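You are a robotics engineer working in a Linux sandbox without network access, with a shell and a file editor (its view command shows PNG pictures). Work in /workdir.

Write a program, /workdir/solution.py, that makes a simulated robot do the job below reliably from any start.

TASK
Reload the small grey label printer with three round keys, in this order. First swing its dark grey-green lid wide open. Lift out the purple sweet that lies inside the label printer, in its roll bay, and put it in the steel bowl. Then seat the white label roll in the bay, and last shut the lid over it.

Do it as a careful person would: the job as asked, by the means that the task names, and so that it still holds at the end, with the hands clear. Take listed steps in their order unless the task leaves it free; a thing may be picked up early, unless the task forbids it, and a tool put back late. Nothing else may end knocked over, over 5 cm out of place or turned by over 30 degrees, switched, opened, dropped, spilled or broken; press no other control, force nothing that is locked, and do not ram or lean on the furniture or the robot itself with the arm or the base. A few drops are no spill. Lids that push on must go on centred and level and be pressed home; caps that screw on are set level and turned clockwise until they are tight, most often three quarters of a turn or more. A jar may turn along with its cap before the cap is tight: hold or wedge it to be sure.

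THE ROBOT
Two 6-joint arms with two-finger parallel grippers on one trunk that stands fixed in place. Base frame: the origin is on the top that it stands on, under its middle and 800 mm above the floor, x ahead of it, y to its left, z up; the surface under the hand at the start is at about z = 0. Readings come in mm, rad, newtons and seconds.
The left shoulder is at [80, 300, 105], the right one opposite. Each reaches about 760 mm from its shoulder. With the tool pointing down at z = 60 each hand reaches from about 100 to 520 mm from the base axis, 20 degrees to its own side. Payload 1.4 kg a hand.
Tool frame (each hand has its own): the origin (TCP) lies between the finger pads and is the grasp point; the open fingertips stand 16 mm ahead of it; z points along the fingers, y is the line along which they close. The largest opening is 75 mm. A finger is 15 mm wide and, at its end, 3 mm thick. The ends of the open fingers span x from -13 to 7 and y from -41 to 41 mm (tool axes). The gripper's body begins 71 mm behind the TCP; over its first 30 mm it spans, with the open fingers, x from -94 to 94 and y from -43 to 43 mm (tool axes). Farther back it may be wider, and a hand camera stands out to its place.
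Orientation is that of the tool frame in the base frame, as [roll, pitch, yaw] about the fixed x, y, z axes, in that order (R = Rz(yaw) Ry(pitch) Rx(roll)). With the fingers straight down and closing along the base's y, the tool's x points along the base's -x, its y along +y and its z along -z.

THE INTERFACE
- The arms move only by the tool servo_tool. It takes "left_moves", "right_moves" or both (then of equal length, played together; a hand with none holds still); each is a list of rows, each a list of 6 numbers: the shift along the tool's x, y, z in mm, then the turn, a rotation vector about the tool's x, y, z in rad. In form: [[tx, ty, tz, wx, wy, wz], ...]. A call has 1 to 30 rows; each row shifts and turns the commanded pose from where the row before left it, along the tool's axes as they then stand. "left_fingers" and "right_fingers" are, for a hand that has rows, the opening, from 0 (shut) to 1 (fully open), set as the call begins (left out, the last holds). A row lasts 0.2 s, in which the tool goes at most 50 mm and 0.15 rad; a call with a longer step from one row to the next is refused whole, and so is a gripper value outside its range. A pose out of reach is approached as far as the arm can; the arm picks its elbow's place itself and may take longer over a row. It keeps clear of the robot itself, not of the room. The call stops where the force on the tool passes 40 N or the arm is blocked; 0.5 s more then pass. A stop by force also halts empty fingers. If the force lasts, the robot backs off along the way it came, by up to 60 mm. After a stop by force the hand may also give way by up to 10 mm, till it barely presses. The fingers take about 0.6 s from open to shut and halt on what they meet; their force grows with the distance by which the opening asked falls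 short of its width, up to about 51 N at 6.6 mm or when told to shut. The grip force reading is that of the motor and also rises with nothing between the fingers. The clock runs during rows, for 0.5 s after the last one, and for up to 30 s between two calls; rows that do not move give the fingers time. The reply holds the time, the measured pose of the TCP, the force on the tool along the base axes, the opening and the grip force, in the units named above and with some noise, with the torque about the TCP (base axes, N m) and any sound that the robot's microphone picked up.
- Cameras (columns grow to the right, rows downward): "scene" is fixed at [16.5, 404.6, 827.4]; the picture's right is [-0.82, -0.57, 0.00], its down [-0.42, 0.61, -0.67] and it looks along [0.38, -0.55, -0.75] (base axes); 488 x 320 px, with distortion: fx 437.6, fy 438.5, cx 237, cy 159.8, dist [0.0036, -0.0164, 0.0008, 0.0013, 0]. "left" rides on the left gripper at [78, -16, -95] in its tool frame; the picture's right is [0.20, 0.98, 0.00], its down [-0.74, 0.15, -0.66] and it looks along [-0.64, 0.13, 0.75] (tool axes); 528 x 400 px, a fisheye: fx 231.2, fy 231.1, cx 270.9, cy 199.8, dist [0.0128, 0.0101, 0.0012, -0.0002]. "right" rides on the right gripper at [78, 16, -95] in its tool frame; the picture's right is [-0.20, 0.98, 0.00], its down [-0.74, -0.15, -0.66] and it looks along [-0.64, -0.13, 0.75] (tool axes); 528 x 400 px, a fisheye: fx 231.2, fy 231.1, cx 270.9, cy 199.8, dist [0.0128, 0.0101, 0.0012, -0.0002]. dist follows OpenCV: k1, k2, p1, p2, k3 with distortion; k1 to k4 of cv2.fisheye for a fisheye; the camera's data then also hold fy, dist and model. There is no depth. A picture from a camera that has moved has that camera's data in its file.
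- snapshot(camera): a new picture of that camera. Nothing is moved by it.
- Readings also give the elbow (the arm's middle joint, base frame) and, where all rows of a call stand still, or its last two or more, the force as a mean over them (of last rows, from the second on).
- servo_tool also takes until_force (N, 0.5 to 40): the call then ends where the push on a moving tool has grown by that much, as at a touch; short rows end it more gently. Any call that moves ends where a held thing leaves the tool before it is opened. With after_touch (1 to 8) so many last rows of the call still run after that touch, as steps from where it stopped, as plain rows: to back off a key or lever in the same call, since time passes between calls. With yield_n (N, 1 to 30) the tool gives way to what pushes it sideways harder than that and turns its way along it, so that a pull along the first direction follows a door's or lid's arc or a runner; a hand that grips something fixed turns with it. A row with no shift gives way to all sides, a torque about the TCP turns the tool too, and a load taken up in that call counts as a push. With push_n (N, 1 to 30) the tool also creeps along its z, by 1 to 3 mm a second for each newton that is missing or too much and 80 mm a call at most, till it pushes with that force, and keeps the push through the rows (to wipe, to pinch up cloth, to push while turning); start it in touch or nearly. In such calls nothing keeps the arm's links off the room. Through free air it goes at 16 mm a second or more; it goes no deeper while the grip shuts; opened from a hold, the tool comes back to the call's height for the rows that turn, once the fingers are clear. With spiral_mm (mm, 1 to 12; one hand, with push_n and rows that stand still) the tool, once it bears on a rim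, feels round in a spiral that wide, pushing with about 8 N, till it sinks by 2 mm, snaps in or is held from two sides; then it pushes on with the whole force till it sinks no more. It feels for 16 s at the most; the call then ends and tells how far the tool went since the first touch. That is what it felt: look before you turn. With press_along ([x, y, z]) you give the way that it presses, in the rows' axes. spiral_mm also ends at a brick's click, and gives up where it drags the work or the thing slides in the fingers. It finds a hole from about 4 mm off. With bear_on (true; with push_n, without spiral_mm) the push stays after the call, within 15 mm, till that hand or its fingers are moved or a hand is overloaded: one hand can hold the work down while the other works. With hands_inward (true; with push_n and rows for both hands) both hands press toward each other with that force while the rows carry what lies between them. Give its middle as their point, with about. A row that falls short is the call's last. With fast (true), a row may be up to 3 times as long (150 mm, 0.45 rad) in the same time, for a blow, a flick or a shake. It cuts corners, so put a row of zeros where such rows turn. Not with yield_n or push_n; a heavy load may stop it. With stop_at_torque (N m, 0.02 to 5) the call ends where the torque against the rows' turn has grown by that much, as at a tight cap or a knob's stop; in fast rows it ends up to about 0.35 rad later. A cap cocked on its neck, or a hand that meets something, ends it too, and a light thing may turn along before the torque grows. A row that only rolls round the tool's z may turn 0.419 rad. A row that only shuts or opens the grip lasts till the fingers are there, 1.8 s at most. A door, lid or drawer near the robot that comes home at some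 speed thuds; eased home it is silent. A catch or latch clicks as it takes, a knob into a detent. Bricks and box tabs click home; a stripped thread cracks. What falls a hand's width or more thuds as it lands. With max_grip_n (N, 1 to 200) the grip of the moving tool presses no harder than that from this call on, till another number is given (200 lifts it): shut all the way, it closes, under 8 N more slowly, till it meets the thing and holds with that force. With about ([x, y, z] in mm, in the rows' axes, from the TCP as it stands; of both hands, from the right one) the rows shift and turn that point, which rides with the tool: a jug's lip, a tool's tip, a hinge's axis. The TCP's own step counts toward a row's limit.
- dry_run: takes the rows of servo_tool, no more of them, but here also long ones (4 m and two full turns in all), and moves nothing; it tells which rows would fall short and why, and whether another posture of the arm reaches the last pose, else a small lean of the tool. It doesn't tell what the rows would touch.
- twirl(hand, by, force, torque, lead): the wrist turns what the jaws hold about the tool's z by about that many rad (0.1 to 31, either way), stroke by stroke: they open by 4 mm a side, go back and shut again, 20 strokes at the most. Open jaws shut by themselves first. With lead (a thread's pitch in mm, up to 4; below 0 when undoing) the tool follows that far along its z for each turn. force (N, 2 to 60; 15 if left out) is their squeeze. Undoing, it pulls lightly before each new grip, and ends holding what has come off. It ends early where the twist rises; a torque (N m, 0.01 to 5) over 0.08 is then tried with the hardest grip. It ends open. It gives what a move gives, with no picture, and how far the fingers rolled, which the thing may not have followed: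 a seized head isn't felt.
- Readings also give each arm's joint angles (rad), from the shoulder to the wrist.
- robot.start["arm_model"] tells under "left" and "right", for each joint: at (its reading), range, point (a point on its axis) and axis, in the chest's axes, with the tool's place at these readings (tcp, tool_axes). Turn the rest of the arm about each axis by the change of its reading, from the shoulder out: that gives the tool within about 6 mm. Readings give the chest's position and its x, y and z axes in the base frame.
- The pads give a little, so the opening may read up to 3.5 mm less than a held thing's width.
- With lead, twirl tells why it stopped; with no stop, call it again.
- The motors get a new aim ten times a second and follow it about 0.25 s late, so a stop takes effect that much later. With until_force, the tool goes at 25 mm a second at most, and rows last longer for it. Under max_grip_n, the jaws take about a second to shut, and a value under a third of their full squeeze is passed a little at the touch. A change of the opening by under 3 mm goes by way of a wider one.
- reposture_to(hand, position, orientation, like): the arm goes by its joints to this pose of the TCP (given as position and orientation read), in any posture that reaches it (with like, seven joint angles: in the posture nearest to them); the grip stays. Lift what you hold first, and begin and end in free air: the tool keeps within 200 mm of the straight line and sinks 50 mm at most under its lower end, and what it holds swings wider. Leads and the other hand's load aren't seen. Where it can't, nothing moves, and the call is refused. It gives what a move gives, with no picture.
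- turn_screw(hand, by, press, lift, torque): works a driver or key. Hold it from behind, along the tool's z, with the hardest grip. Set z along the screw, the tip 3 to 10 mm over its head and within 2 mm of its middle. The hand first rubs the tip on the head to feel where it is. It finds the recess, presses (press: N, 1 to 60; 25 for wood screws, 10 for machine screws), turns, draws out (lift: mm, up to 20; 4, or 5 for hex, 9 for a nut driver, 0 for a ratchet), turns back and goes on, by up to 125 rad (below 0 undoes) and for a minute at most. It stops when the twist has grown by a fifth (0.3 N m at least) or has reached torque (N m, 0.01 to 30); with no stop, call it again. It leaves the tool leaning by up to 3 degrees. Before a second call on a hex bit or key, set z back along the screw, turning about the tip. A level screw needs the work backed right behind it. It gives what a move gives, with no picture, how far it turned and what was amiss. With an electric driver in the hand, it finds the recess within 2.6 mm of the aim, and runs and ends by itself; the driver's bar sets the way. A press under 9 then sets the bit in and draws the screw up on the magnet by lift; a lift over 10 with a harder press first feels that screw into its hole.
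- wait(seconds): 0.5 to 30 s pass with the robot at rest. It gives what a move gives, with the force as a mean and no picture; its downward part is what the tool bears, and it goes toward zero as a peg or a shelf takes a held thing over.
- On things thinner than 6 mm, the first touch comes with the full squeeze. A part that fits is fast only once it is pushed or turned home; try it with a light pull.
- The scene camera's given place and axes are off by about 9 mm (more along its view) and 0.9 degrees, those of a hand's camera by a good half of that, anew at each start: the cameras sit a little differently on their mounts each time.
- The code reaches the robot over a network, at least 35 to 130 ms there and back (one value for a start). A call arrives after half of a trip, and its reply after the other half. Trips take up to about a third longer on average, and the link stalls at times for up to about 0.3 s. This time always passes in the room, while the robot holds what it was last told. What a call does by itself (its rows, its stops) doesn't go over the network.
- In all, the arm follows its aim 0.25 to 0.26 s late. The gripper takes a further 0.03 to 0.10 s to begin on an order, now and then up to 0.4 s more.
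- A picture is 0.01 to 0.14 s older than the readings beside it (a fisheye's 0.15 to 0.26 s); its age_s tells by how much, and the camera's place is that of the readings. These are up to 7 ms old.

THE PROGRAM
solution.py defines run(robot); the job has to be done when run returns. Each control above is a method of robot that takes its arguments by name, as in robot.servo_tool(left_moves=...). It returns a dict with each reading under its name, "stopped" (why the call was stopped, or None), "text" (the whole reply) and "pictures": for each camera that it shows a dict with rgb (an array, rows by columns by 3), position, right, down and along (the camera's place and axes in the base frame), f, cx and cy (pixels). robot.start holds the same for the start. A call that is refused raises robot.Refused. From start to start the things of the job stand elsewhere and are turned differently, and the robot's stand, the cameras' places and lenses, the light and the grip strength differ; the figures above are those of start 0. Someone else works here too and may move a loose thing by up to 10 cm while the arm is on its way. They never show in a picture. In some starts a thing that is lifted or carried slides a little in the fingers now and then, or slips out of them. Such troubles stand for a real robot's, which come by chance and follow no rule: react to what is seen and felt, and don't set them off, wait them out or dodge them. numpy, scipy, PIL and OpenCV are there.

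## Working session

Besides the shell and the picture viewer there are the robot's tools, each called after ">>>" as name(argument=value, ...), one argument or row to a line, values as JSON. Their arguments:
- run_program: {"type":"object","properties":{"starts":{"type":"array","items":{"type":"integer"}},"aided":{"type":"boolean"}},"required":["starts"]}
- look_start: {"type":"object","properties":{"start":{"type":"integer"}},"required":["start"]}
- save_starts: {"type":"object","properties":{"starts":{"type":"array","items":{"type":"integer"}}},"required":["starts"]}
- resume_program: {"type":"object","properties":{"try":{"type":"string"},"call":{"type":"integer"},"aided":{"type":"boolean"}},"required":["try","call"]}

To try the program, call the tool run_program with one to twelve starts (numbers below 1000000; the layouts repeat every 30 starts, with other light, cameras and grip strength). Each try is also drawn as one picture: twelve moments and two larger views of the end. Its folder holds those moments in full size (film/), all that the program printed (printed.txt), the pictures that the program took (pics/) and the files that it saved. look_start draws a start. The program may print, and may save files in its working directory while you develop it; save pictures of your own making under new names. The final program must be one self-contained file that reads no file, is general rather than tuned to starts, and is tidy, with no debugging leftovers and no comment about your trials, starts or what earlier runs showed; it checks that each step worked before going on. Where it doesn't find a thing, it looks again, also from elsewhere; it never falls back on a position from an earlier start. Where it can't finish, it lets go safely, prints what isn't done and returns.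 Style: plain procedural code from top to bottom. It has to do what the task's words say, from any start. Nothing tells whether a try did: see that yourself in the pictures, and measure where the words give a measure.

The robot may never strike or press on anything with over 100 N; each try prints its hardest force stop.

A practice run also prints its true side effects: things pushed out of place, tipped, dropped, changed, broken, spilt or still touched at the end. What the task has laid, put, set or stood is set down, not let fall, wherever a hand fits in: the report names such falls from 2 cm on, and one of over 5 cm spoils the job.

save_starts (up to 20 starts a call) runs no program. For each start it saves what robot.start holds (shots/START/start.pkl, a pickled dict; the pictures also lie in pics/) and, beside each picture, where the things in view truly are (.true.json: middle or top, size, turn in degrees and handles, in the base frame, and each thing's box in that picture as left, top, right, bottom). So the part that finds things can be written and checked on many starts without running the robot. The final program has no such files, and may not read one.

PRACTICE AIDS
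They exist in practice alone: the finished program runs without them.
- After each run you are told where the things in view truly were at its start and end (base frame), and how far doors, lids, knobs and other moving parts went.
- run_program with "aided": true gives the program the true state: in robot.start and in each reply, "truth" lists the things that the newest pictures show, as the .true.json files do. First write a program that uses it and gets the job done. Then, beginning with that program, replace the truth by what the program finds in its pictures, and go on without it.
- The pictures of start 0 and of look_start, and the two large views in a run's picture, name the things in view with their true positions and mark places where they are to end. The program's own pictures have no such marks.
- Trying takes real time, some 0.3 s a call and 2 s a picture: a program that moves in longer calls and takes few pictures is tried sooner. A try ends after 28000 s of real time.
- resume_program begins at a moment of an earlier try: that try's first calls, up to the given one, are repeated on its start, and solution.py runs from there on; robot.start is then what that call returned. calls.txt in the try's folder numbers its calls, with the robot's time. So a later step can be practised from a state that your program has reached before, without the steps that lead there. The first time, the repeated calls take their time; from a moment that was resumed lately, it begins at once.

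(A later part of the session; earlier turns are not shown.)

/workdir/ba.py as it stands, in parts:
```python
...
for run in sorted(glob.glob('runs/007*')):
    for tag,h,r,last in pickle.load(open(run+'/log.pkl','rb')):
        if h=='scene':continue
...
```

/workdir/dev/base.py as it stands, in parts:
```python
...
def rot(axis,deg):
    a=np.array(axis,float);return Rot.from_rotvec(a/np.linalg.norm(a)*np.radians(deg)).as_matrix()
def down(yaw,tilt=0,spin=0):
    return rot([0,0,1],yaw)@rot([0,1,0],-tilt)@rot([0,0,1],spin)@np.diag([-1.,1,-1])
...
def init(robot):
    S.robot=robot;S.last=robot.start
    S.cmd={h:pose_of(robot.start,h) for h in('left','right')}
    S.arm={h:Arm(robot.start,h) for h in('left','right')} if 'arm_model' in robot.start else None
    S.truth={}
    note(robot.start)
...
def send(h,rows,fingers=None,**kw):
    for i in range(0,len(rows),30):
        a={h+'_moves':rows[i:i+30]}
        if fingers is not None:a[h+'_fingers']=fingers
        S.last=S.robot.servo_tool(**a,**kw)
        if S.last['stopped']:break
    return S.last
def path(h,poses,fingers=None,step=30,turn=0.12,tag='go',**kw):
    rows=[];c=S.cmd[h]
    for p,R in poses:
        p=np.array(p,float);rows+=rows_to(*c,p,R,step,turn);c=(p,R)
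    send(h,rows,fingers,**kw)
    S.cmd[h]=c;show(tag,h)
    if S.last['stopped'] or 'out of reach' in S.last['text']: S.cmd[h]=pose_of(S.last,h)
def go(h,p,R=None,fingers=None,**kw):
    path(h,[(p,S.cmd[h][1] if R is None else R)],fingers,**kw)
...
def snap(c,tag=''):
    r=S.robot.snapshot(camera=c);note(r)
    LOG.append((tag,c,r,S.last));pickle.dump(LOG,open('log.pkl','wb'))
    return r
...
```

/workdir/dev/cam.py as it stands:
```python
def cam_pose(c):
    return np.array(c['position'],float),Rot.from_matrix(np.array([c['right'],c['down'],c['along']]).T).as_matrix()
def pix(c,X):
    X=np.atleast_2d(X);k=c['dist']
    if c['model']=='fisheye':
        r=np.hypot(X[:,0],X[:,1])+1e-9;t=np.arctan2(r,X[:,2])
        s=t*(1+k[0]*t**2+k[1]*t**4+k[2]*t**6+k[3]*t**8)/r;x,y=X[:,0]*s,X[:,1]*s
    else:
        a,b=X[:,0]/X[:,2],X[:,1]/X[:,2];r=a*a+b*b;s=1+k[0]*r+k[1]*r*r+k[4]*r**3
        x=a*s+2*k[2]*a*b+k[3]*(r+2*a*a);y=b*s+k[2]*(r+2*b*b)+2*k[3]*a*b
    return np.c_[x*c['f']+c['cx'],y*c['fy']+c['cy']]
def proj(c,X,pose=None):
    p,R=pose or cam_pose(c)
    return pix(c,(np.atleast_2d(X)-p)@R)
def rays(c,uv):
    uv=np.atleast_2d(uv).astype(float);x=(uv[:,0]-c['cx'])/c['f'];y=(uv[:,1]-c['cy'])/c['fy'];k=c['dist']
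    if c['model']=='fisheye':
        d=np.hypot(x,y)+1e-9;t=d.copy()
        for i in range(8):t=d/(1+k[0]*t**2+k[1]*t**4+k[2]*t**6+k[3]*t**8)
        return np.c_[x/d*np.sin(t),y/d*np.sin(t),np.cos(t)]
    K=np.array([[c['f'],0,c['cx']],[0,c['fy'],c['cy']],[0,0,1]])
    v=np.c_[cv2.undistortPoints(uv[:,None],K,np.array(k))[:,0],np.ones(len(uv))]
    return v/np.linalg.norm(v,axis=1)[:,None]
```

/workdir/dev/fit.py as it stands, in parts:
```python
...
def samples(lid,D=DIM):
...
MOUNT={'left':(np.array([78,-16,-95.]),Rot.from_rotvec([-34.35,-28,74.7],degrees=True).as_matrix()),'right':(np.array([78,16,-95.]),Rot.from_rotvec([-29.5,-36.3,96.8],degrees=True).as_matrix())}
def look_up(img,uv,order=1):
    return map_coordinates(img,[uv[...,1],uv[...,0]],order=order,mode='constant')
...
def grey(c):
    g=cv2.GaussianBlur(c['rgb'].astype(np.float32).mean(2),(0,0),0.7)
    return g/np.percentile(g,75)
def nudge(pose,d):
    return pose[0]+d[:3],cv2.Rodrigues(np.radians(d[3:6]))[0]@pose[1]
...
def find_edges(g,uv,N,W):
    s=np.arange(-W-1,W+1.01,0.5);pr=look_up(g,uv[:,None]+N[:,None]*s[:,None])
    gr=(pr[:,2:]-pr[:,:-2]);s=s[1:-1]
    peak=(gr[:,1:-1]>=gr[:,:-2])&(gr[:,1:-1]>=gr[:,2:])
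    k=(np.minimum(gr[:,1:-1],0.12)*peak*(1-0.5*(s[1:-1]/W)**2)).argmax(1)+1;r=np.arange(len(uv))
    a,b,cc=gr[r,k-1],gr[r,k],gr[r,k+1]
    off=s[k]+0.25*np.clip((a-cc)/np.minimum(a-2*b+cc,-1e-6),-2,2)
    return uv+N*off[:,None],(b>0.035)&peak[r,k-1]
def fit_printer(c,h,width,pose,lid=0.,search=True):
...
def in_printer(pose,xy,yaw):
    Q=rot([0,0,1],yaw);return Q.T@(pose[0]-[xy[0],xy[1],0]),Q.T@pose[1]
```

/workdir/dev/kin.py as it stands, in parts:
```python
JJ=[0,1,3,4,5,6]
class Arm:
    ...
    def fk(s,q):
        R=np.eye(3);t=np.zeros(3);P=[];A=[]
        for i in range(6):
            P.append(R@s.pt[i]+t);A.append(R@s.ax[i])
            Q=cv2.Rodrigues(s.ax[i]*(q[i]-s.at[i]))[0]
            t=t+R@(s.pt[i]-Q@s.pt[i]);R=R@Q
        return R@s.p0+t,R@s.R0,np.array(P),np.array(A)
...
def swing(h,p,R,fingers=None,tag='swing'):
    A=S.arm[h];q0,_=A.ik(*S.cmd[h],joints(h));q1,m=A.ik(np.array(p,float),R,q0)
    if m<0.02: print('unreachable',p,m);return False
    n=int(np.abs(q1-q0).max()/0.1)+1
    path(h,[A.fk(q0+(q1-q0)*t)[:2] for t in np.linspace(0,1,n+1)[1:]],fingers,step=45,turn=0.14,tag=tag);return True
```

```bash
cd /workdir; cat > reg2.py <<'E'
for f in ['base','kin','cam','fit']:exec(open(f'dev/{f}.py').read())
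from scipy.optimize import least_squares
V=pickle.load(open('V.pkl','rb'))
Q=rot([0,0,1],-130)
def grav(A,q):
    p,R,P,Ax=A.fk(q)
    ms=[((P[1]+P[2])/2,1.3,1),((P[2]+P[3])/2,1.0,2),((P[3]+P[4])/2,.45,3),(P[4],.4,4),(p+R@[-35,0,-90],.6,5)]
    return np.array([sum(np.cross(c-P[j],[0,0,-9.81*m])@Ax[j]/1000 for c,m,k in ms if k>=j) for j in range(6)])
D=[]
for run in sorted({v['run'] for v in V if '007' in v['run']}):
  st=pickle.load(open('shots/%s/start.pkl'%run.split('start')[1],'rb'))
  for h in('left','right'):
    A=Arm(st,h);G=[v for v in V if v['run']==run and v['h']==h];pq=A.at
    for v in G:
        v['q']=np.array(v['last'][h+'_joint angles'])[JJ];v['tau']=grav(A,v['q']);v['dir']=np.tanh((v['q']-pq)/.03);pq=v['q']
    D.append((run,h,A,[v for v in G if v['f']['share']>.8 and v['f']['n']>80]))
print('tau',np.mean([v['tau'] for d in D for v in d[3]],0),np.std([v['tau'] for d in D for v in d[3]],0))
for name,feat,sg in [('none',lambda v:np.zeros(6),1),('tau',lambda v:v['tau'],1),('sign',lambda v:np.tanh(v['tau']/.1),1),('dir',lambda v:v['dir'],1),('q',lambda v:v['q']-[0,0,1.5,.8,1.57,0],1)]:
  print(name)
  for run,h,A,G in D:
    def res(x,raw=False):
        o=[]
        for v in G:
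            p,R,_,_=A.fk(v['q']+np.radians(x[:6]+x[12:]*feat(v)));cp,CR=nudge(MOUNT[h],x[6:12])
            P=(p+R@cp,R@CR)
            mp,mR=v['f']['pose'];mp=Q@mp+[*v['xy'],0];mR=Q@mR
            tip=CR.T@(np.array([0,0,16])-cp)
            o.append(np.r_[mp+mR@tip-P[0]-P[1]@tip,Rot.from_matrix(mR@P[1].T).as_rotvec(degrees=True)])
        if raw:return np.array(o)
        return np.r_[(np.array(o)/[.7,.7,.7,.2,.2,.2]).ravel(),x[:6]/3,x[6:9]/4,x[9:12]/.4,x[12:]/sg]
    s=least_squares(res,np.zeros(18));e=res(s.x,1)
    print('  ',run[-2:],h[0],'cost %.0f'%(2*s.cost),s.x[12:],'res %.2f %.2f'%(e[:,:3].std(),e[:,3:].std()))
E
python3 reg2.py
```

```text
tau [0.   5.12 5.49 0.79 0.   0.  ] [0.   2.01 0.26 0.21 0.11 0.02]
none
   t0 l cost 111 [0. 0. 0. 0. 0. 0.] res 0.94 0.17
   t0 r cost 126 [0. 0. 0. 0. 0. 0.] res 0.86 0.22
   t1 l cost 65 [0. 0. 0. 0. 0. 0.] res 0.54 0.20
   t1 r cost 161 [0. 0. 0. 0. 0. 0.] res 1.07 0.22
   16 l cost 768 [0. 0. 0. 0. 0. 0.] res 2.16 0.57
   16 r cost 162 [0. 0. 0. 0. 0. 0.] res 0.94 0.27
   t2 l cost 242 [0. 0. 0. 0. 0. 0.] res 1.17 0.33
   t2 r cost 188 [0. 0. 0. 0. 0. 0.] res 0.97 0.30
tau
   t0 l cost 90 [ 0.   -0.02  0.49  0.44  0.1  -0.21] res 0.82 0.16
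   t0 r cost 75 [ 0.   -0.02  0.17  0.91  1.7  -0.16] res 0.68 0.16
   t1 l cost 60 [ 0.    0.05 -0.03  0.36  0.51  0.19] res 0.48 0.20
   t1 r cost 104 [-0.    0.02  0.72  0.31  0.68 -0.03] res 0.81 0.19
   16 l cost 705 [-0.    0.07 -0.41 -0.27  0.32  0.55] res 1.96 0.58
   16 r cost 129 [ 0.   -0.07  0.21  0.15  0.97  0.02] res 0.82 0.25
   t2 l cost 230 [ 0.    0.05 -0.13  0.3   1.06 -0.11] res 1.07 0.34
   t2 r cost 169 [0.   0.05 0.03 0.88 1.07 0.34] res 0.95 0.27
sign
   t0 l cost 110 [-0.    0.11 -0.04  0.36 -0.08 -0.09] res 0.92 0.17
   t0 r cost 111 [ 0.    0.06 -0.03  0.15  0.29 -0.39] res 0.85 0.19
   t1 l cost 64 [-0.    0.03 -0.03  0.15  0.06  0.31] res 0.55 0.19
   t1 r cost 161 [ 0.    0.07 -0.02  0.13  0.01  0.05] res 1.07 0.22
   16 l cost 762 [ 0.   -0.02  0.09 -0.53  0.03  0.6 ] res 2.16 0.57
   16 r cost 159 [-0.   -0.06  0.02  0.09  0.15 -0.01] res 0.95 0.27
   t2 l cost 234 [-0.   -0.11  0.13 -0.16  0.2  -0.1 ] res 1.12 0.33
   t2 r cost 187 [ 0.    0.    0.08 -0.02  0.02  0.25] res 0.97 0.29
dir
   t0 l cost 77 [-0.15 -0.13 -0.05 -0.08 -0.07  0.05] res 0.70 0.17
   t0 r cost 120 [-0.04 -0.08 -0.03 -0.05 -0.05 -0.01] res 0.84 0.22
   t1 l cost 47 [-0.14  0.03 -0.02 -0.03 -0.06 -0.03] res 0.41 0.16
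   t1 r cost 114 [-0.12 -0.01  0.18  0.05 -0.07 -0.02] res 0.86 0.20
   16 l cost 687 [-0.2  -0.07 -0.08  0.19 -0.22  0.01] res 2.00 0.55
   16 r cost 120 [-0.18 -0.03  0.05 -0.05 -0.16 -0.13] res 0.83 0.23
   t2 l cost 232 [ 0.07 -0.02 -0.07 -0.02 -0.03 -0.01] res 1.08 0.34
   t2 r cost 172 [-0.05 -0.07 -0.15 -0.16 -0.06 -0.03] res 0.91 0.28
q
   t0 l cost 92 [-0.51 -0.35  0.06 -0.53 -0.13  0.13] res 0.81 0.17
   t0 r cost 72 [-0.22 -0.11  0.14 -0.55 -0.98  0.06] res 0.67 0.16
   t1 l cost 54 [-0.75  0.31 -0.02 -0.23 -0.38  0.09] res 0.48 0.17
   t1 r cost 111 [ 0.03  0.09  0.38 -0.64 -0.25 -0.15] res 0.84 0.21
   16 l cost 712 [-0.04  0.93  0.24  0.61 -0.18 -0.08] res 1.97 0.58
   16 r cost 108 [-0.83 -0.26  0.41  0.04 -0.64 -0.26] res 0.71 0.24
   t2 l cost 203 [ 0.79  0.22 -0.41 -0.94 -0.21 -0.25] res 0.99 0.32
   t2 r cost 140 [ 1.06 -0.07 -0.52 -1.21 -0.11 -0.13] res 0.84 0.24
```

```bash
cd /workdir; sed -i '/^for name,feat/,$d' reg2.py; cat >> reg2.py <<'E'
for name,sb,sr in [('base t',10,1e-3),('base t+r',10,1)]:
  print(name)
  for run,h,A,G in D:
    def res(x,raw=False):
        o=[]
        for v in G:
            p,R,_,_=A.fk(v['q']+np.radians(x[:6]+np.r_[0,0,0,.5,1,0]*v['tau']-.1*v['dir']*[1,.5,.5,0,1,0]));cp,CR=nudge(MOUNT[h],x[6:12])
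            B=Rot.from_rotvec([x[15],x[16],0],degrees=True).as_matrix()
            P=(B@(p+R@cp-A.pt[0])+A.pt[0]+x[12:15],B@R@CR)
            mp,mR=v['f']['pose'];mp=Q@mp+[*v['xy'],0];mR=Q@mR
            tip=CR.T@(np.array([0,0,16])-cp)
            o.append(np.r_[mp+mR@tip-P[0]-P[1]@tip,Rot.from_matrix(mR@P[1].T).as_rotvec(degrees=True)])
        if raw:return np.array(o)
        return np.r_[(np.array(o)/[.7,.7,.7,.2,.2,.2]).ravel(),x[:6]/3,x[6:9]/4,x[9:12]/.4,x[12:15]/sb,x[15:]/sr]
    s=least_squares(res,np.zeros(17));e=res(s.x,1)
    p=A.fk(A.at+np.radians(s.x[:6]))[0]-A.fk(A.at)[0]
    print('  ',run[-2:],h[0],'cost %.0f'%(2*s.cost),s.x.round(1),'res %.2f %.2f'%(e[:,:3].std(),e[:,3:].std()),p.round(0))
E
python3 reg2.py
```

```text
tau [0.   5.12 5.49 0.79 0.   0.  ] [0.   2.01 0.26 0.21 0.11 0.02]
base t
   t0 l cost 82 [ 0.2  0.4  0.2  0.9  2.4 -2.3  4.5 -2.  -3.6 -0.3 -0.1  0.1  1.3 -2.8 -0.2  0.  -0. ] res 0.73 0.17 [-5.  7. -2.]
   t0 r cost 72 [-0.5  0.6 -0.4  1.4  0.1 -0.2  1.6  0.8  3.1 -0.6 -0.2 -0.   2.4  2.5 -2.4 -0.  -0. ] res 0.65 0.17 [-4. -3. -1.]
   t1 l cost 56 [ 0.3  0.8 -0.6  1.   1.2  1.3 11.3 -5.2 -5.1  0.2 -0.3  0.1 -0.3  2.7  1.7  0.  -0. ] res 0.49 0.18 [-1.  1. -1.]
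   t1 r cost 95 [-0.7  0.1  0.6  0.7 -1.2 -3.4 -2.2  2.1 -7.1  0.2 -0.2 -0.1  3.1  1.5  0.9 -0.  -0. ] res 0.76 0.18 [-5. -3. -2.]
   16 l cost 94 [ -0.7   0.8   0.2  -6.4  -0.8  -1.3   1.7   1.3   4.6   0.2  -0.4  -0.  -27.5   0.3   6.9   0.   -0. ] res 0.73 0.17 [27.  3. -9.]
   16 r cost 106 [ 0.1 -0.   0.3  1.   1.4  3.3  0.9 -1.6 -1.6 -0.2 -0.4  0.1  3.   1.5 -0.1 -0.  -0. ] res 0.71 0.23 [-5. -1.  0.]
   t2 l cost 88 [-0.5  0.  -0.3 -1.4  0.  -0.5 -2.9 -8.1  3.3  0.1 -0.2  0.2 -9.7 -0.7 -0.8  0.  -0. ] res 0.70 0.19 [7. 3. 0.]
   t2 r cost 113 [-0.9  0.6 -0.2 -0.4 -1.7 -0.7  1.9  1.9  3.1 -0.3  0.2 -0.  -6.1 -0.2 -1.3 -0.  -0. ] res 0.76 0.23 [ 3. -1. -3.]
base t+r
   t0 l cost 37 [ 0.5  1.  -0.1  1.3  1.6 -1.7  4.6 -0.8 -2.6 -0.3 -0.1  0.   5.9 -0.3 -1.   0.  -1.1] res 0.45 0.12 [-5.  3. -4.]
   t0 r cost 44 [-0.3  0.5 -0.   0.9 -0.4  0.3  0.9 -0.3  3.7 -0.7 -0.   0.   4.7 -0.3 -0.8 -0.4 -0.7] res 0.45 0.15 [-4. -1. -2.]
   t1 l cost 39 [ 0.1  1.2 -0.6  1.1  0.4  1.5 11.6 -5.  -6.2  0.2 -0.4  0.   3.2  2.4  0.4 -0.1 -1. ] res 0.40 0.12 [-2. -1. -4.]
   t1 r cost 37 [-0.4  0.3  0.4  0.8 -1.7 -2.8 -2.2  0.4 -6.9  0.  -0.2 -0.1  5.9 -1.   0.4 -0.5 -0.8] res 0.44 0.12 [-5.  0. -2.]
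   16 l cost 67 [ -0.7   1.2   0.1  -6.2  -1.5  -0.7   1.9   2.    4.2   0.3  -0.4  -0.  -23.8   0.7   5.8  -0.   -1.1] res 0.59 0.14 [ 26.   1. -11.]
   16 r cost 55 [ 0.1  0.8  0.1  1.1  0.5  3.7  0.9 -2.2 -1.3 -0.2 -0.4  0.1  5.9 -1.3 -0.9 -0.3 -1.3] res 0.55 0.15 [-5.  2. -4.]
   t2 l cost 47 [-0.2  0.5 -0.3 -1.4 -0.5  0.1 -2.8 -7.   4.   0.2 -0.3  0.2 -6.6  2.  -0.3  0.2 -1. ] res 0.44 0.15 [ 7. -0. -3.]
   t2 r cost 42 [-0.8  0.9 -0.  -0.7 -2.6 -0.   1.9  0.8  4.4 -0.3  0.3 -0.  -2.5 -3.8  0.8 -0.5 -1.2] res 0.38 0.15 [ 4.  3. -5.]
```

```bash
cd /workdir; sed -i '/^for name,sb/,$d' reg2.py; cp reg2.py ba2.py; cat >> ba2.py <<'E'
keys=list(DIM);P0=np.array([DIM[k] for k in keys]);sig=np.array([0.3 if k in('kv','ku','bu','tv0','kz') else 2 for k in keys])
def pred(A,h,v,x,gx):
    d=np.radians(x[:6]);sag=lambda tau:np.radians(np.r_[0,gx[:4],0]*(tau-np.array([0,5.1,5.5,.8,0,0])))
    p,R,_,_=A.fk(v['q']+d+sag(v['tau'])+np.radians(gx[4:9].tolist()+[0])*v['dir']);cp,CR=nudge(MOUNT[h],x[6:12])
    p=p-A.fk(A.at+d)[0]+A.p0+x[12:15]
    return in_printer((p+R@cp,R@CR),v['xy'],-130)
def diff(a,b):return np.r_[a[0]-b[0],Rot.from_matrix(a[1]@b[1].T).as_rotvec(degrees=True)]
nd=len(keys);ng=9;na=15;X=np.zeros(nd+ng+na*len(D))
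ps=np.r_[sig,np.ones(4),np.ones(5)*.2,np.tile(np.r_[[3]*6,[5]*3,[.4]*3,[3]*3],len(D))]
for rnd in range(4):
    H=np.diag(1/ps**2);b=H@X
    Xs=[samples(0,DIM)[0]]+[samples(0,{**DIM,k:DIM[k]+.01})[0] for k in keys];E=[]
    for a,(run,h,A,G) in enumerate(D):
        o=nd+ng+a*na;x=X[o:o+na];gx=X[nd:nd+ng]
        for v in G:
            f=v['f']=fit_printer(v['c'],h,75,v['f']['pose'],0.,False)
            R=lambda Y,p:((proj(v['c'],Y[f['idx']],p)-f['m'])*f['N']).sum(1)
            r=R(Xs[0],f['pose']);Jm=np.array([(R(Y,f['pose'])-r)/.01 for Y in Xs[1:]]).T
            Jp=np.array([(R(Xs[0],nudge(f['pose'],e*1e-3))-r)/1e-3 for e in np.eye(6)]).T
            e0=diff(pred(A,h,v,x,gx),f['pose']);E.append(e0)
            Jx=np.array([(diff(pred(A,h,v,x+e*1e-3,gx),f['pose'])-e0)/1e-3 for e in np.eye(na)]).T
            Jg=np.array([(diff(pred(A,h,v,x,gx+e*1e-3),f['pose'])-e0)/1e-3 for e in np.eye(ng)]).T
            J=np.zeros((len(r),len(X)));J[:,:nd]=Jm;J[:,nd:nd+ng]=Jp@Jg;J[:,o:o+na]=Jp@Jx
            W=np.linalg.inv(np.eye(len(r))*.7**2+Jp@np.diag([.2]*3+[.01]*3)@Jp.T)
            H+=J.T@W@J;b+=J.T@W@(r+Jp@e0)
    X-=np.linalg.solve(H,b)
    for k,x in zip(keys,P0+X[:nd]):DIM[k]=round(float(x),2)
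    print(np.std(E,0),np.mean(E,0),np.median([v['f']['rms'] for d in D for v in d[3]]))
print(DIM,X[nd:nd+ng]);print(X[nd+ng:].reshape(-1,na).round(1))
pickle.dump((D,X[nd+ng:].reshape(-1,na),DIM),open('D.pkl','wb'))
E
time python3 ba2.py
```

```text
tau [0.   5.12 5.49 0.79 0.   0.  ] [0.   2.01 0.26 0.21 0.11 0.02]
[8.33 6.01 4.39 1.89 1.93 1.69] [-4.36  1.84  1.33 -0.57  0.44  0.19] 0.2818201300013237
[0.73 0.6  0.71 0.14 0.21 0.2 ] [-0.19  0.14  0.06 -0.05 -0.06 -0.  ] 0.28226258092876905
[0.72 0.58 0.71 0.13 0.21 0.19] [-0.24  0.05  0.07 -0.05 -0.08  0.  ] 0.28148295611163054
[0.72 0.59 0.7  0.13 0.21 0.19] [-0.26  0.01  0.08 -0.04 -0.08 -0.01] 0.2821153309728829
{'bu': 60.98, 'bv0': -65.66, 'bv1': 108.06, 'bz': 42.09, 'pu': 59.77, 'pv0': -66.2, 'pv1': -6.36, 'wi': 55.15, 'wb': 106.29, 'lu': 59.39, 'lv0': -2.84, 'lv1': 109.18, 'lz0': 89.75, 'lz1': 95.37, 'tu': 40.17, 'tv0': -111.48, 'tz0': 35.28, 'tz1': 37.15, 'kr': 11.28, 'kz': 90.25, 'ku': 38.08, 'kv': -43.19, 'eu': -55.55, 'ev': -57.09, 'er': 2.64, 'fz': 39.0, 'wv1': 110.97} [-0.01  0.27  0.31  0.82 -0.09 -0.02 -0.01 -0.01 -0.04]
[[ 0.3  0.7 -0.3  1.9  2.3 -2.1  4.9 -1.6 -3.8 -0.2 -0.2  0.1 -3.6  3.5 -2.4]
 [-0.4  0.8 -1.1  2.3 -0.1 -0.   1.2  0.7  4.3 -0.6 -0.2 -0.  -1.9 -1.3 -1.9]
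 [ 0.2  0.9 -1.4  2.1  1.   1.3 11.5 -5.1 -6.   0.2 -0.3  0.1 -2.2  2.6  0.2]
 [-0.6  0.2  0.1  1.4 -1.3 -3.3 -2.5  1.7 -6.1  0.2 -0.2 -0.1 -2.7 -1.9 -0.5]
 [-0.9  1.2 -0.4 -5.7 -1.  -1.3  1.6  1.8  5.   0.2 -0.4  0.1 -2.8  4.4 -1.4]
 [ 0.1  0.2 -0.4  1.9  1.3  3.4  0.9 -1.6 -0.9 -0.2 -0.4  0.1 -2.8  0.2  0.3]
 [-0.3  0.4 -0.6 -0.8  0.  -0.3 -2.5 -7.9  3.9  0.2 -0.3  0.1 -3.1  2.3 -0.1]
 [-0.9  0.9 -0.9  0.4 -2.  -0.6  1.7  2.1  4.1 -0.2  0.3 -0.1 -3.4 -2.3 -3.7]]
real	2m37.696s
user	3m6.559s
sys	0m0.803s
```

```bash
cd /workdir
python3 - <<'E'
import re,pickle
import sys
sys.path.insert(0,'.')
for f in ['base','kin','cam','fit']:exec(open(f'dev/{f}.py').read())
D,X,DIM=pickle.load(open('D.pkl','rb'))
s=open('dev/fit.py').read();DIM['bv1']=110
open('dev/fit.py','w').write(re.sub(r'(?m)^DIM=.*','DIM='+repr(DIM),s))
K=8;out=[]
for side in(-1,1):
  for hh in('left','right'):
    can=np.full((110*K,70*K,3),255,np.uint8)
    for x in range(-60,10,10):cv2.line(can,((x+55)*K,0),((x+55)*K,2000),(200,200,200));cv2.putText(can,str(x),((x+55)*K,12),0,.4,(0,0,0))
    for z in range(-80,30,10):cv2.line(can,(0,(25-z)*K),(2000,(25-z)*K),(200,200,200));cv2.putText(can,str(z),(0,(25-z)*K),0,.4,(0,0,0))
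    for j,((run,h,A,G),x) in enumerate(zip(D,X)):
        if h!=hh:continue
        g=np.percentile([grey(v['c']) for v in G],85,axis=0);c=G[0]['c'];cp,CR=nudge(MOUNT[h],x[6:12])
        xx,zz=np.meshgrid(np.arange(70*K)/K-55,25-np.arange(110*K)/K)
        uv=proj(c,np.c_[xx.ravel(),np.full(xx.size,side*37.5),zz.ravel()],(cp,CR))
        m=(look_up(g,uv).reshape(xx.shape)<.6).astype(np.uint8)
        cv2.drawContours(can,cv2.findContours(m,cv2.RETR_LIST,cv2.CHAIN_APPROX_NONE)[0],-1,[(255,0,0),(0,160,0),(0,0,255),(0,0,0)][j//2],1)
    out.append(can[:640,120:])
cv2.imwrite('m.png',np.hstack(out))
E
```

```text
(no output)
```

View /workdir/m.png

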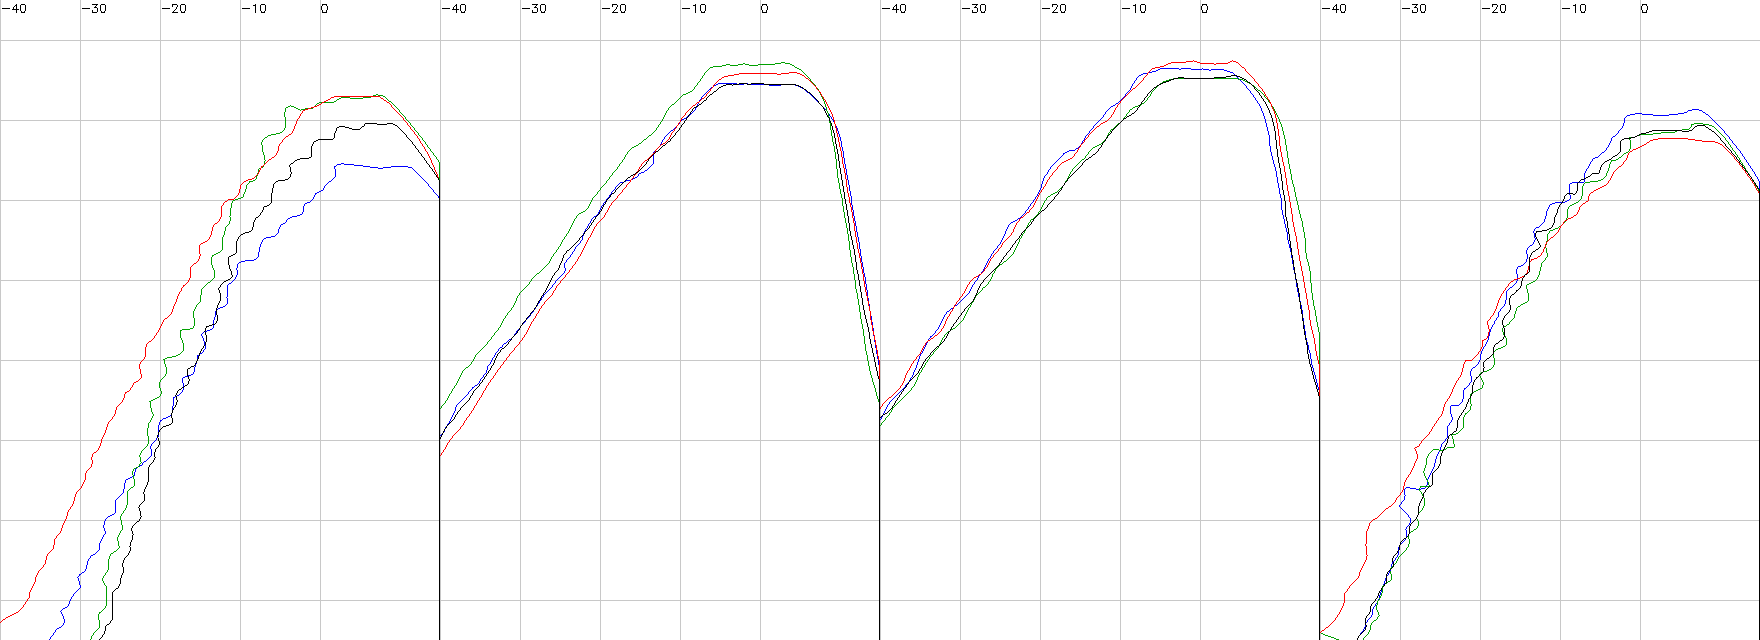

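```bash
cd /workdir; cat > dev/fing.py <<'E'
FING=np.array([[-7.5,0,14],[-35,0,-21],[5,2.5,14],[3,7,-5],[-2,14,-25],[4,0.7,16],[4,1.7,16]])
def finger_edges(width,F=None):
    F=FING if F is None else F
    X=[];T=[]
    for s in(-1,1):
        P=(F+[0,width/2,0])*[1,s,1]
        for a,b,n,k in((0,1,12,-1),(2,3,6,1),(3,4,6,1),(5,6,4,-1)):
            X.append(np.linspace(P[a],P[b],n));T.append(np.tile((P[b]-P[a])*k*s,(n,1)))
    return np.vstack(X),np.vstack(T)
def fit_mount(c,g,h,width):
    X,T=finger_edges(width);cp,CR=MOUNT[h]
    uv=proj(c,X,(cp,CR));tg=proj(c,X+T*.01,(cp,CR))-uv
    N=np.c_[tg[:,1],-tg[:,0]]/np.linalg.norm(tg,axis=1)[:,None]
    b=cv2.GaussianBlur(g,(0,0),1.5);gx=cv2.Sobel(b,-1,1,0)/8;gy=cv2.Sobel(b,-1,0,1)/8
    a=np.arange(-14,14.1,1.);grid=np.stack(np.meshgrid(a,a,a[::2]),-1).reshape(-1,3)@CR.T
    q=pix(c,((X[None]-cp-grid[:,None])@CR).reshape(-1,3)).round().astype(int).reshape(len(grid),-1,2)
    s=np.clip(gx[q[...,1],q[...,0]]*N[:,0]+gy[q[...,1],q[...,0]]*N[:,1],-.02,.06).sum(1)
    t=grid[s.argmax()].copy()
    for W in(4,3,2,2):
        uv=proj(c,X,(cp+t,CR));m,ok=find_edges(g,uv,N,W)
        r=((uv-m)*N).sum(1);J=np.array([((proj(c,X,(cp+t+e*.01,CR))-uv)*N).sum(1)/.01 for e in np.eye(3)]).T
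        w=ok/(1+(r/(W/3))**2);t-=np.linalg.solve(J.T@(J*w[:,None])+np.eye(3)/50,J.T@(w*r)+t/50)
    return t,ok&(np.abs(r)<1.5),m,N
E
cat > t.py <<'E'
for f in ['base','kin','cam','fit','fing']:exec(open(f'dev/{f}.py').read())
from scipy.optimize import least_squares
D,X,_=pickle.load(open('D.pkl','rb'))
I=[(G[0]['c'],np.percentile([grey(v['c']) for v in G],85,axis=0).astype(np.float32),h,x[6:9]+np.cross(np.radians(x[9:12]),-MOUNT[h][0]+[0,0,10])) for (run,h,A,G),x in zip(D,X)]
for i in range(30):
    s=pickle.load(open(f'shots/{i}/start.pkl','rb'))
    for h in('left','right'):I.append((s['pictures'][h],grey(s['pictures'][h]),h,None))
F0=FING.copy()
for rnd in range(5):
    R=[fit_mount(c,g,h,75) for c,g,h,_ in I]
    print(np.percentile([r[1].mean() for r in R],[0,10,50]),np.mean([r[0] for r in R[8:]],0),np.std([r[0] for r in R[8:]],0),np.std([r[0]-i[3] for r,i in zip(R[:8],I)],0),np.mean([r[0]-i[3] for r,i in zip(R[:8],I)],0))
    sg=np.array([[2,.01,.01],[3,.01,.01],[3,3,.01],[3,3,.01],[3,3,.01],[2,.01,.5],[2,.01,.5]])
    def res(x):
        F=x[:21].reshape(7,3);Y,_=finger_edges(75,F);o=[((F-F0)/sg).ravel()]
        for (c,g,h,t0),(t,ok,m,N),d in zip(I,R,x[21:].reshape(-1,3)):
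            o+=[((proj(c,Y,(MOUNT[h][0]+d,MOUNT[h][1]))-m)*N).sum(1)*ok,d/4 if t0 is None else (d-t0)/.7]
        return np.concatenate(o)
    s=least_squares(res,np.r_[FING.ravel(),np.ravel([r[0] for r in R])],max_nfev=4);FING=s.x[:21].reshape(7,3)
print(FING.round(1).tolist());print(np.array([r[0]-i[3] for r,i in zip(R[:8],I)]).round(1))
o=[]
for k in(0,1,2,20,31,45):
    c,g,h,_=I[k];t,ok,m,N=R[k];im=cv2.cvtColor(cv2.resize((g*200).clip(0,255).astype(np.uint8),None,fx=2,fy=2),cv2.COLOR_GRAY2BGR)
    for q,gd in zip(proj(c,finger_edges(75)[0],(MOUNT[h][0]+t,MOUNT[h][1])),ok):cv2.circle(im,tuple((q*2+.5).round().astype(int)),1,(0,255,0) if gd else (0,0,255),-1)
    o.append(im[280:600,280:800])
cv2.imwrite('m.png',np.vstack([np.hstack(o[:3]),np.hstack(o[3:])]))
E
time python3 t.py
```

```text
[0.5  0.62 0.7 ] [-1.98 -0.37 -0.26] [4.84 3.27 4.95] [0.28 0.87 1.12] [-2.43 -0.04 -0.17]
[0.64 0.68 0.75] [ 0.22 -0.38  0.05] [4.79 3.24 4.98] [0.3  1.03 1.08] [-0.28 -0.04  0.1 ]
[0.64 0.71 0.79] [ 0.14 -0.38 -0.03] [4.79 3.24 4.97] [0.3  1.03 1.11] [-0.35 -0.03 -0.  ]
[0.71 0.73 0.81] [ 0.12 -0.38  0.17] [4.8  3.24 4.98] [0.3  1.03 1.06] [-0.35 -0.04  0.25]
[0.71 0.75 0.82] [ 0.09 -0.38  0.55] [4.8  3.24 4.98] [0.3  1.03 1.03] [-0.39 -0.03  0.61]
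[[-6.7, -0.0, 14.0], [-33.0, 0.0, -21.0], [7.4, 1.9, 14.0], [6.9, 5.6, -5.0], [7.4, 11.5, -25.0], [7.9, 0.7, 16.1], [8.3, 1.7, 16.2]]
[[-0.2  1.4  1.6]
 [-0.5 -1.   1.3]
 [-0.7  0.7 -0.1]
 [-0.1 -1.2 -0.4]
 [ 0.1  0.9 -1. ]
 [-0.9 -1.   1.8]
 [-0.3  0.9  0.1]
 [-0.5 -1.   1.7]]
real	1m48.207s
user	1m37.637s
sys	0m7.089s
```

View /workdir/m.png

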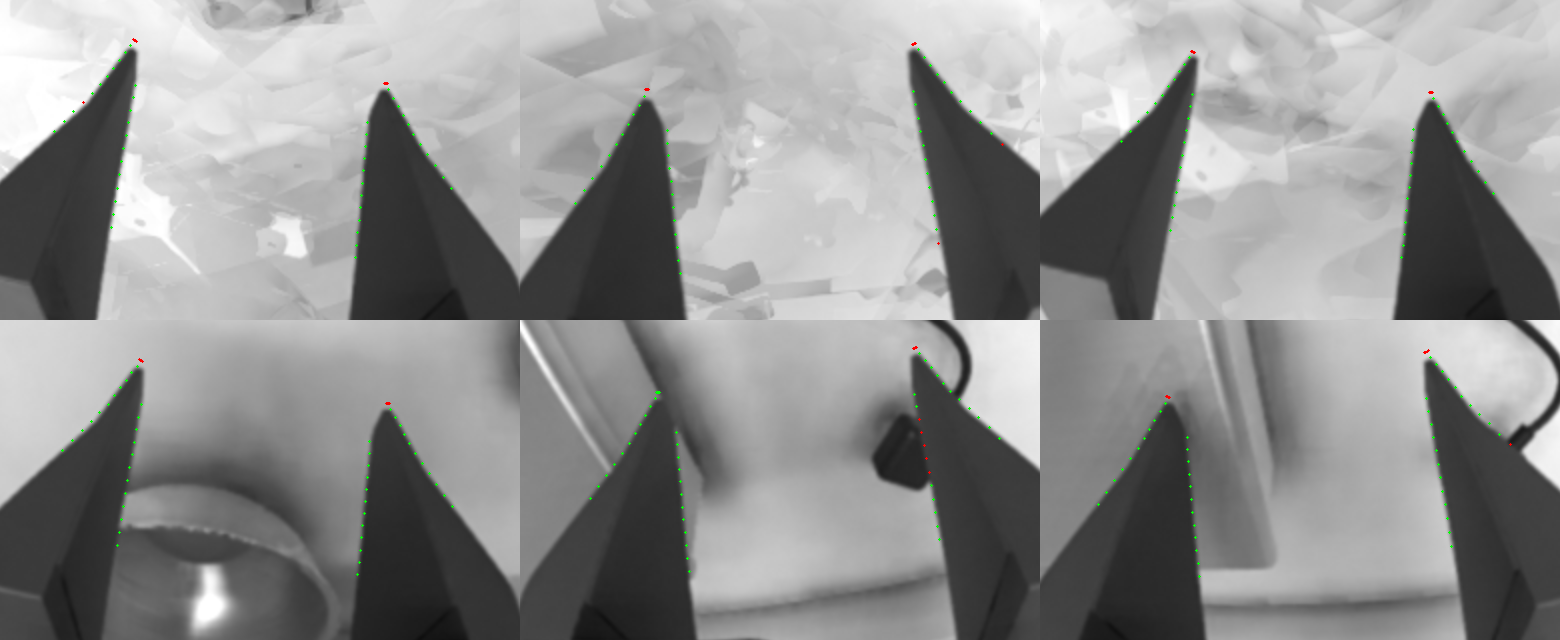

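```bash
cd /workdir; sed -i 's/^FING=.*/FING=np.array([[-6.7,0,14],[-33,0,-21],[6,1.9,14],[6,5.6,-5],[6.5,11.5,-25],[4.5,0.7,16],[4.5,1.7,16]])/' dev/fing.py; sed -i 's/range(5)/range(3)/' t.py; python3 t.py | tail -11 | head -3
cat > dev/e1.py <<'E'
def run(robot):
    init(robot)
    go('left',[330,280,190],down(0,20))
    swing('left',[300,150,190],down(-50,20),fingers=1)
    go('right',[330,-280,190],down(0,20),fingers=35/75)
    for p,a in [([370,-20,100],(40,0,-85)),([400,0,110],(40,10,0)),([400,-10,110],(40,10,90)),([400,0,110],(40,10,45)),([400,0,110],(40,10,-45)),([390,20,120],(40,60,0)),([390,20,120],(40,60,-80))][1:]:
        swing('right',p if p[2]>115 else [p[0]+20,p[1],130],down(a[0],max(a[1],20),a[2]));send('right',[[0]*6]);snap('left')
E
(cat dev/base.py dev/kin.py dev/cam.py dev/e1.py; echo VERB=0) > solution.py
```

```text
[0.71 0.77 0.82] [ 0.24 -0.38  0.62] [4.81 3.24 4.98] [0.3  1.03 1.  ] [-0.23 -0.03  0.69]
[0.71 0.77 0.82] [ 0.21 -0.38  0.95] [4.8  3.24 4.96] [0.3  1.05 1.02] [-0.28 -0.04  1.07]
[[-6.8, -0.0, 14.0], [-33.0, 0.0, -21.0], [7.7, 1.9, 14.0], [6.9, 5.7, -5.0], [7.6, 11.6, -25.0], [7.7, 0.7, 16.1], [7.6, 1.7, 16.1]]
```

>>> run_program(
  starts=[0],
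)

```text
start 0: the program ran to its end; ended at 29 s after 21 calls; force stops 0; side effects: none; picture: runs/008_start0/film.png
truly, at the start (base frame, mm): lid of the label printer middle [306.0, -22.0, 92.0], turned to -0.0 degrees (shut 0.0, open 105.0); steel mixing bowl middle [540.0, 159.0, 40.0], turned 66.0 degrees; label roll middle [245.0, -178.0, 21.0], turned 84.0 degrees; purple tub lid middle [370.0, 430.0, 64.0], turned -90.0 degrees; label printer cord middle [363.0, -221.0, 9.0]; label printer plug middle [518.0, -248.0, 21.0], turned -129.0 degrees; tub with the purple lid middle [370.0, 430.0, 33.0], turned -90.0 degrees; green tub lid middle [230.0, 430.0, 64.0], turned -90.0 degrees; tub with the green lid middle [230.0, 430.0, 33.0], turned -90.0 degrees; shop scale middle [370.0, -530.0, 210.0], turned -90.0 degrees; power key of the label printer middle [258.0, 68.0, 89.0], slid to -0.0 (shut 0.0, open 2.0); green sweets key of the label printer middle [234.0, 39.0, 89.0], slid to -0.0 (shut 0.0, open 2.0); sweet scoop middle [300.0, 565.0, 21.0], turned 2.0 degrees; label printer middle [267.0, 11.0, 44.0], turned -130.0 degrees; purple sweets key of the label printer middle [210.0, 9.0, 89.0], slid to -0.0 (shut 0.0, open 2.0); tongs middle [326.0, 690.0, 15.0], turned 0.0 degrees
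truly, at the end (base frame, mm): lid of the label printer middle [296.0, -17.0, 92.0], turned to -0.0 degrees (shut 0.0, open 105.0); purple sweet middle [294.0, -16.0, 49.0], turned -96.0 degrees; steel mixing bowl middle [540.0, 159.0, 40.0], turned 66.0 degrees; label roll middle [245.0, -178.0, 21.0], turned 84.0 degrees; roll bay of the label printer top [294.0, -16.0, 39.0], turned -136.0 degrees; power key of the label printer middle [258.0, 77.0, 89.0], slid to -0.0 (shut 0.0, open 2.0); label printer middle [261.0, 19.0, 44.0], turned -136.0 degrees; green sweets key of the label printer middle [231.0, 51.0, 89.0], slid to -0.0 (shut 0.0, open 2.0); purple sweets key of the label printer middle [203.0, 25.0, 89.0], slid to -0.0 (shut 0.0, open 2.0); label printer cord middle [354.0, -219.0, 9.0]; label printer plug middle [518.0, -248.0, 21.0], turned -129.0 degrees; purple tub lid middle [370.0, 430.0, 64.0], turned -90.0 degrees; tub with the purple lid middle [370.0, 430.0, 33.0], turned -90.0 degrees; glass storage jar middle [606.0, 140.0, 512.0], turned -90.0 degrees
truly, parts that move: lid of the label printer turns from 0 (shut) to 105 (open) degrees: -0 at the start, -0 to -0 on the way, -0 at the end; power key of the label printer slides from 0 (shut) to 2 (open) mm: -0 at the start, -0 to -0 on the way, -0 at the end; green sweets key of the label printer slides from 0 (shut) to 2 (open) mm: -0 at the start, -0 to -0 on the way, -0 at the end; purple sweets key of the label printer slides from 0 (shut) to 2 (open) mm: -0 at the start, -0 to -0 on the way, -0 at the end
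```

```bash
cd /workdir; cat > t2.py <<'E'
for f in ['base','kin','cam','fit']:exec(open(f'dev/{f}.py').read())
import glob
D,X,_=pickle.load(open('D.pkl','rb'))
def tp(k,last):
    run,h,A,G=D[k];x=X[k];d=np.radians(x[:6]);p,R,_,_=A.fk(np.array(last[h+'_joint angles'])[JJ]+d)
    return p-A.fk(A.at+d)[0]+A.p0+x[12:15],R
o=[]
for tag,h,r,last in pickle.load(open(sorted(glob.glob('runs/*'))[-1]+'/log.pkl','rb')):
    c=r['pictures'][h];p,R=tp(0,last);cp,CR=nudge(MOUNT[h],X[0][6:12]);P=(p+R@cp,R@CR);t,T=tp(1,last)
    v=T.T@(t+T@[-20,0,-60]-P[0]);v/=np.linalg.norm(v);ax=0 if abs(v[1])>abs(v[0]) else 1
    K=2;a,z=np.meshgrid(np.arange(240*K)/K-120,np.arange(260*K)/K-230)
    Y=np.c_[a.ravel(),0*a.ravel(),z.ravel()] if ax==0 else np.c_[0*a.ravel()-40,a.ravel(),z.ravel()]
    uv=proj(c,Y@T.T+t,P).reshape(*a.shape,2).astype(np.float32)
    im=cv2.remap(((c['rgb'][...,::-1]/255.)**.5*255).astype(np.uint8),uv[...,0],uv[...,1],cv2.INTER_CUBIC)
    for x in range(-100,101,20):
        cv2.putText(im,str(x),((x+120)*K-10,10),0,.35,(0,0,255))
        for zz in range(-220,21,20):cv2.circle(im,((x+120)*K,(zz+230)*K),1,(0,0,255),-1);cv2.putText(im,str(zz),(0,(zz+230)*K),0,.35,(0,0,255))
    cv2.putText(im,'xy'[ax]+str(v),(60,500),0,.5,(255,0,0));o.append(im)
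cv2.imwrite('m.png',np.vstack([np.hstack(o[:3]),np.hstack(o[3:])]))
E
python3 t2.py
```

```text
(no output)
```

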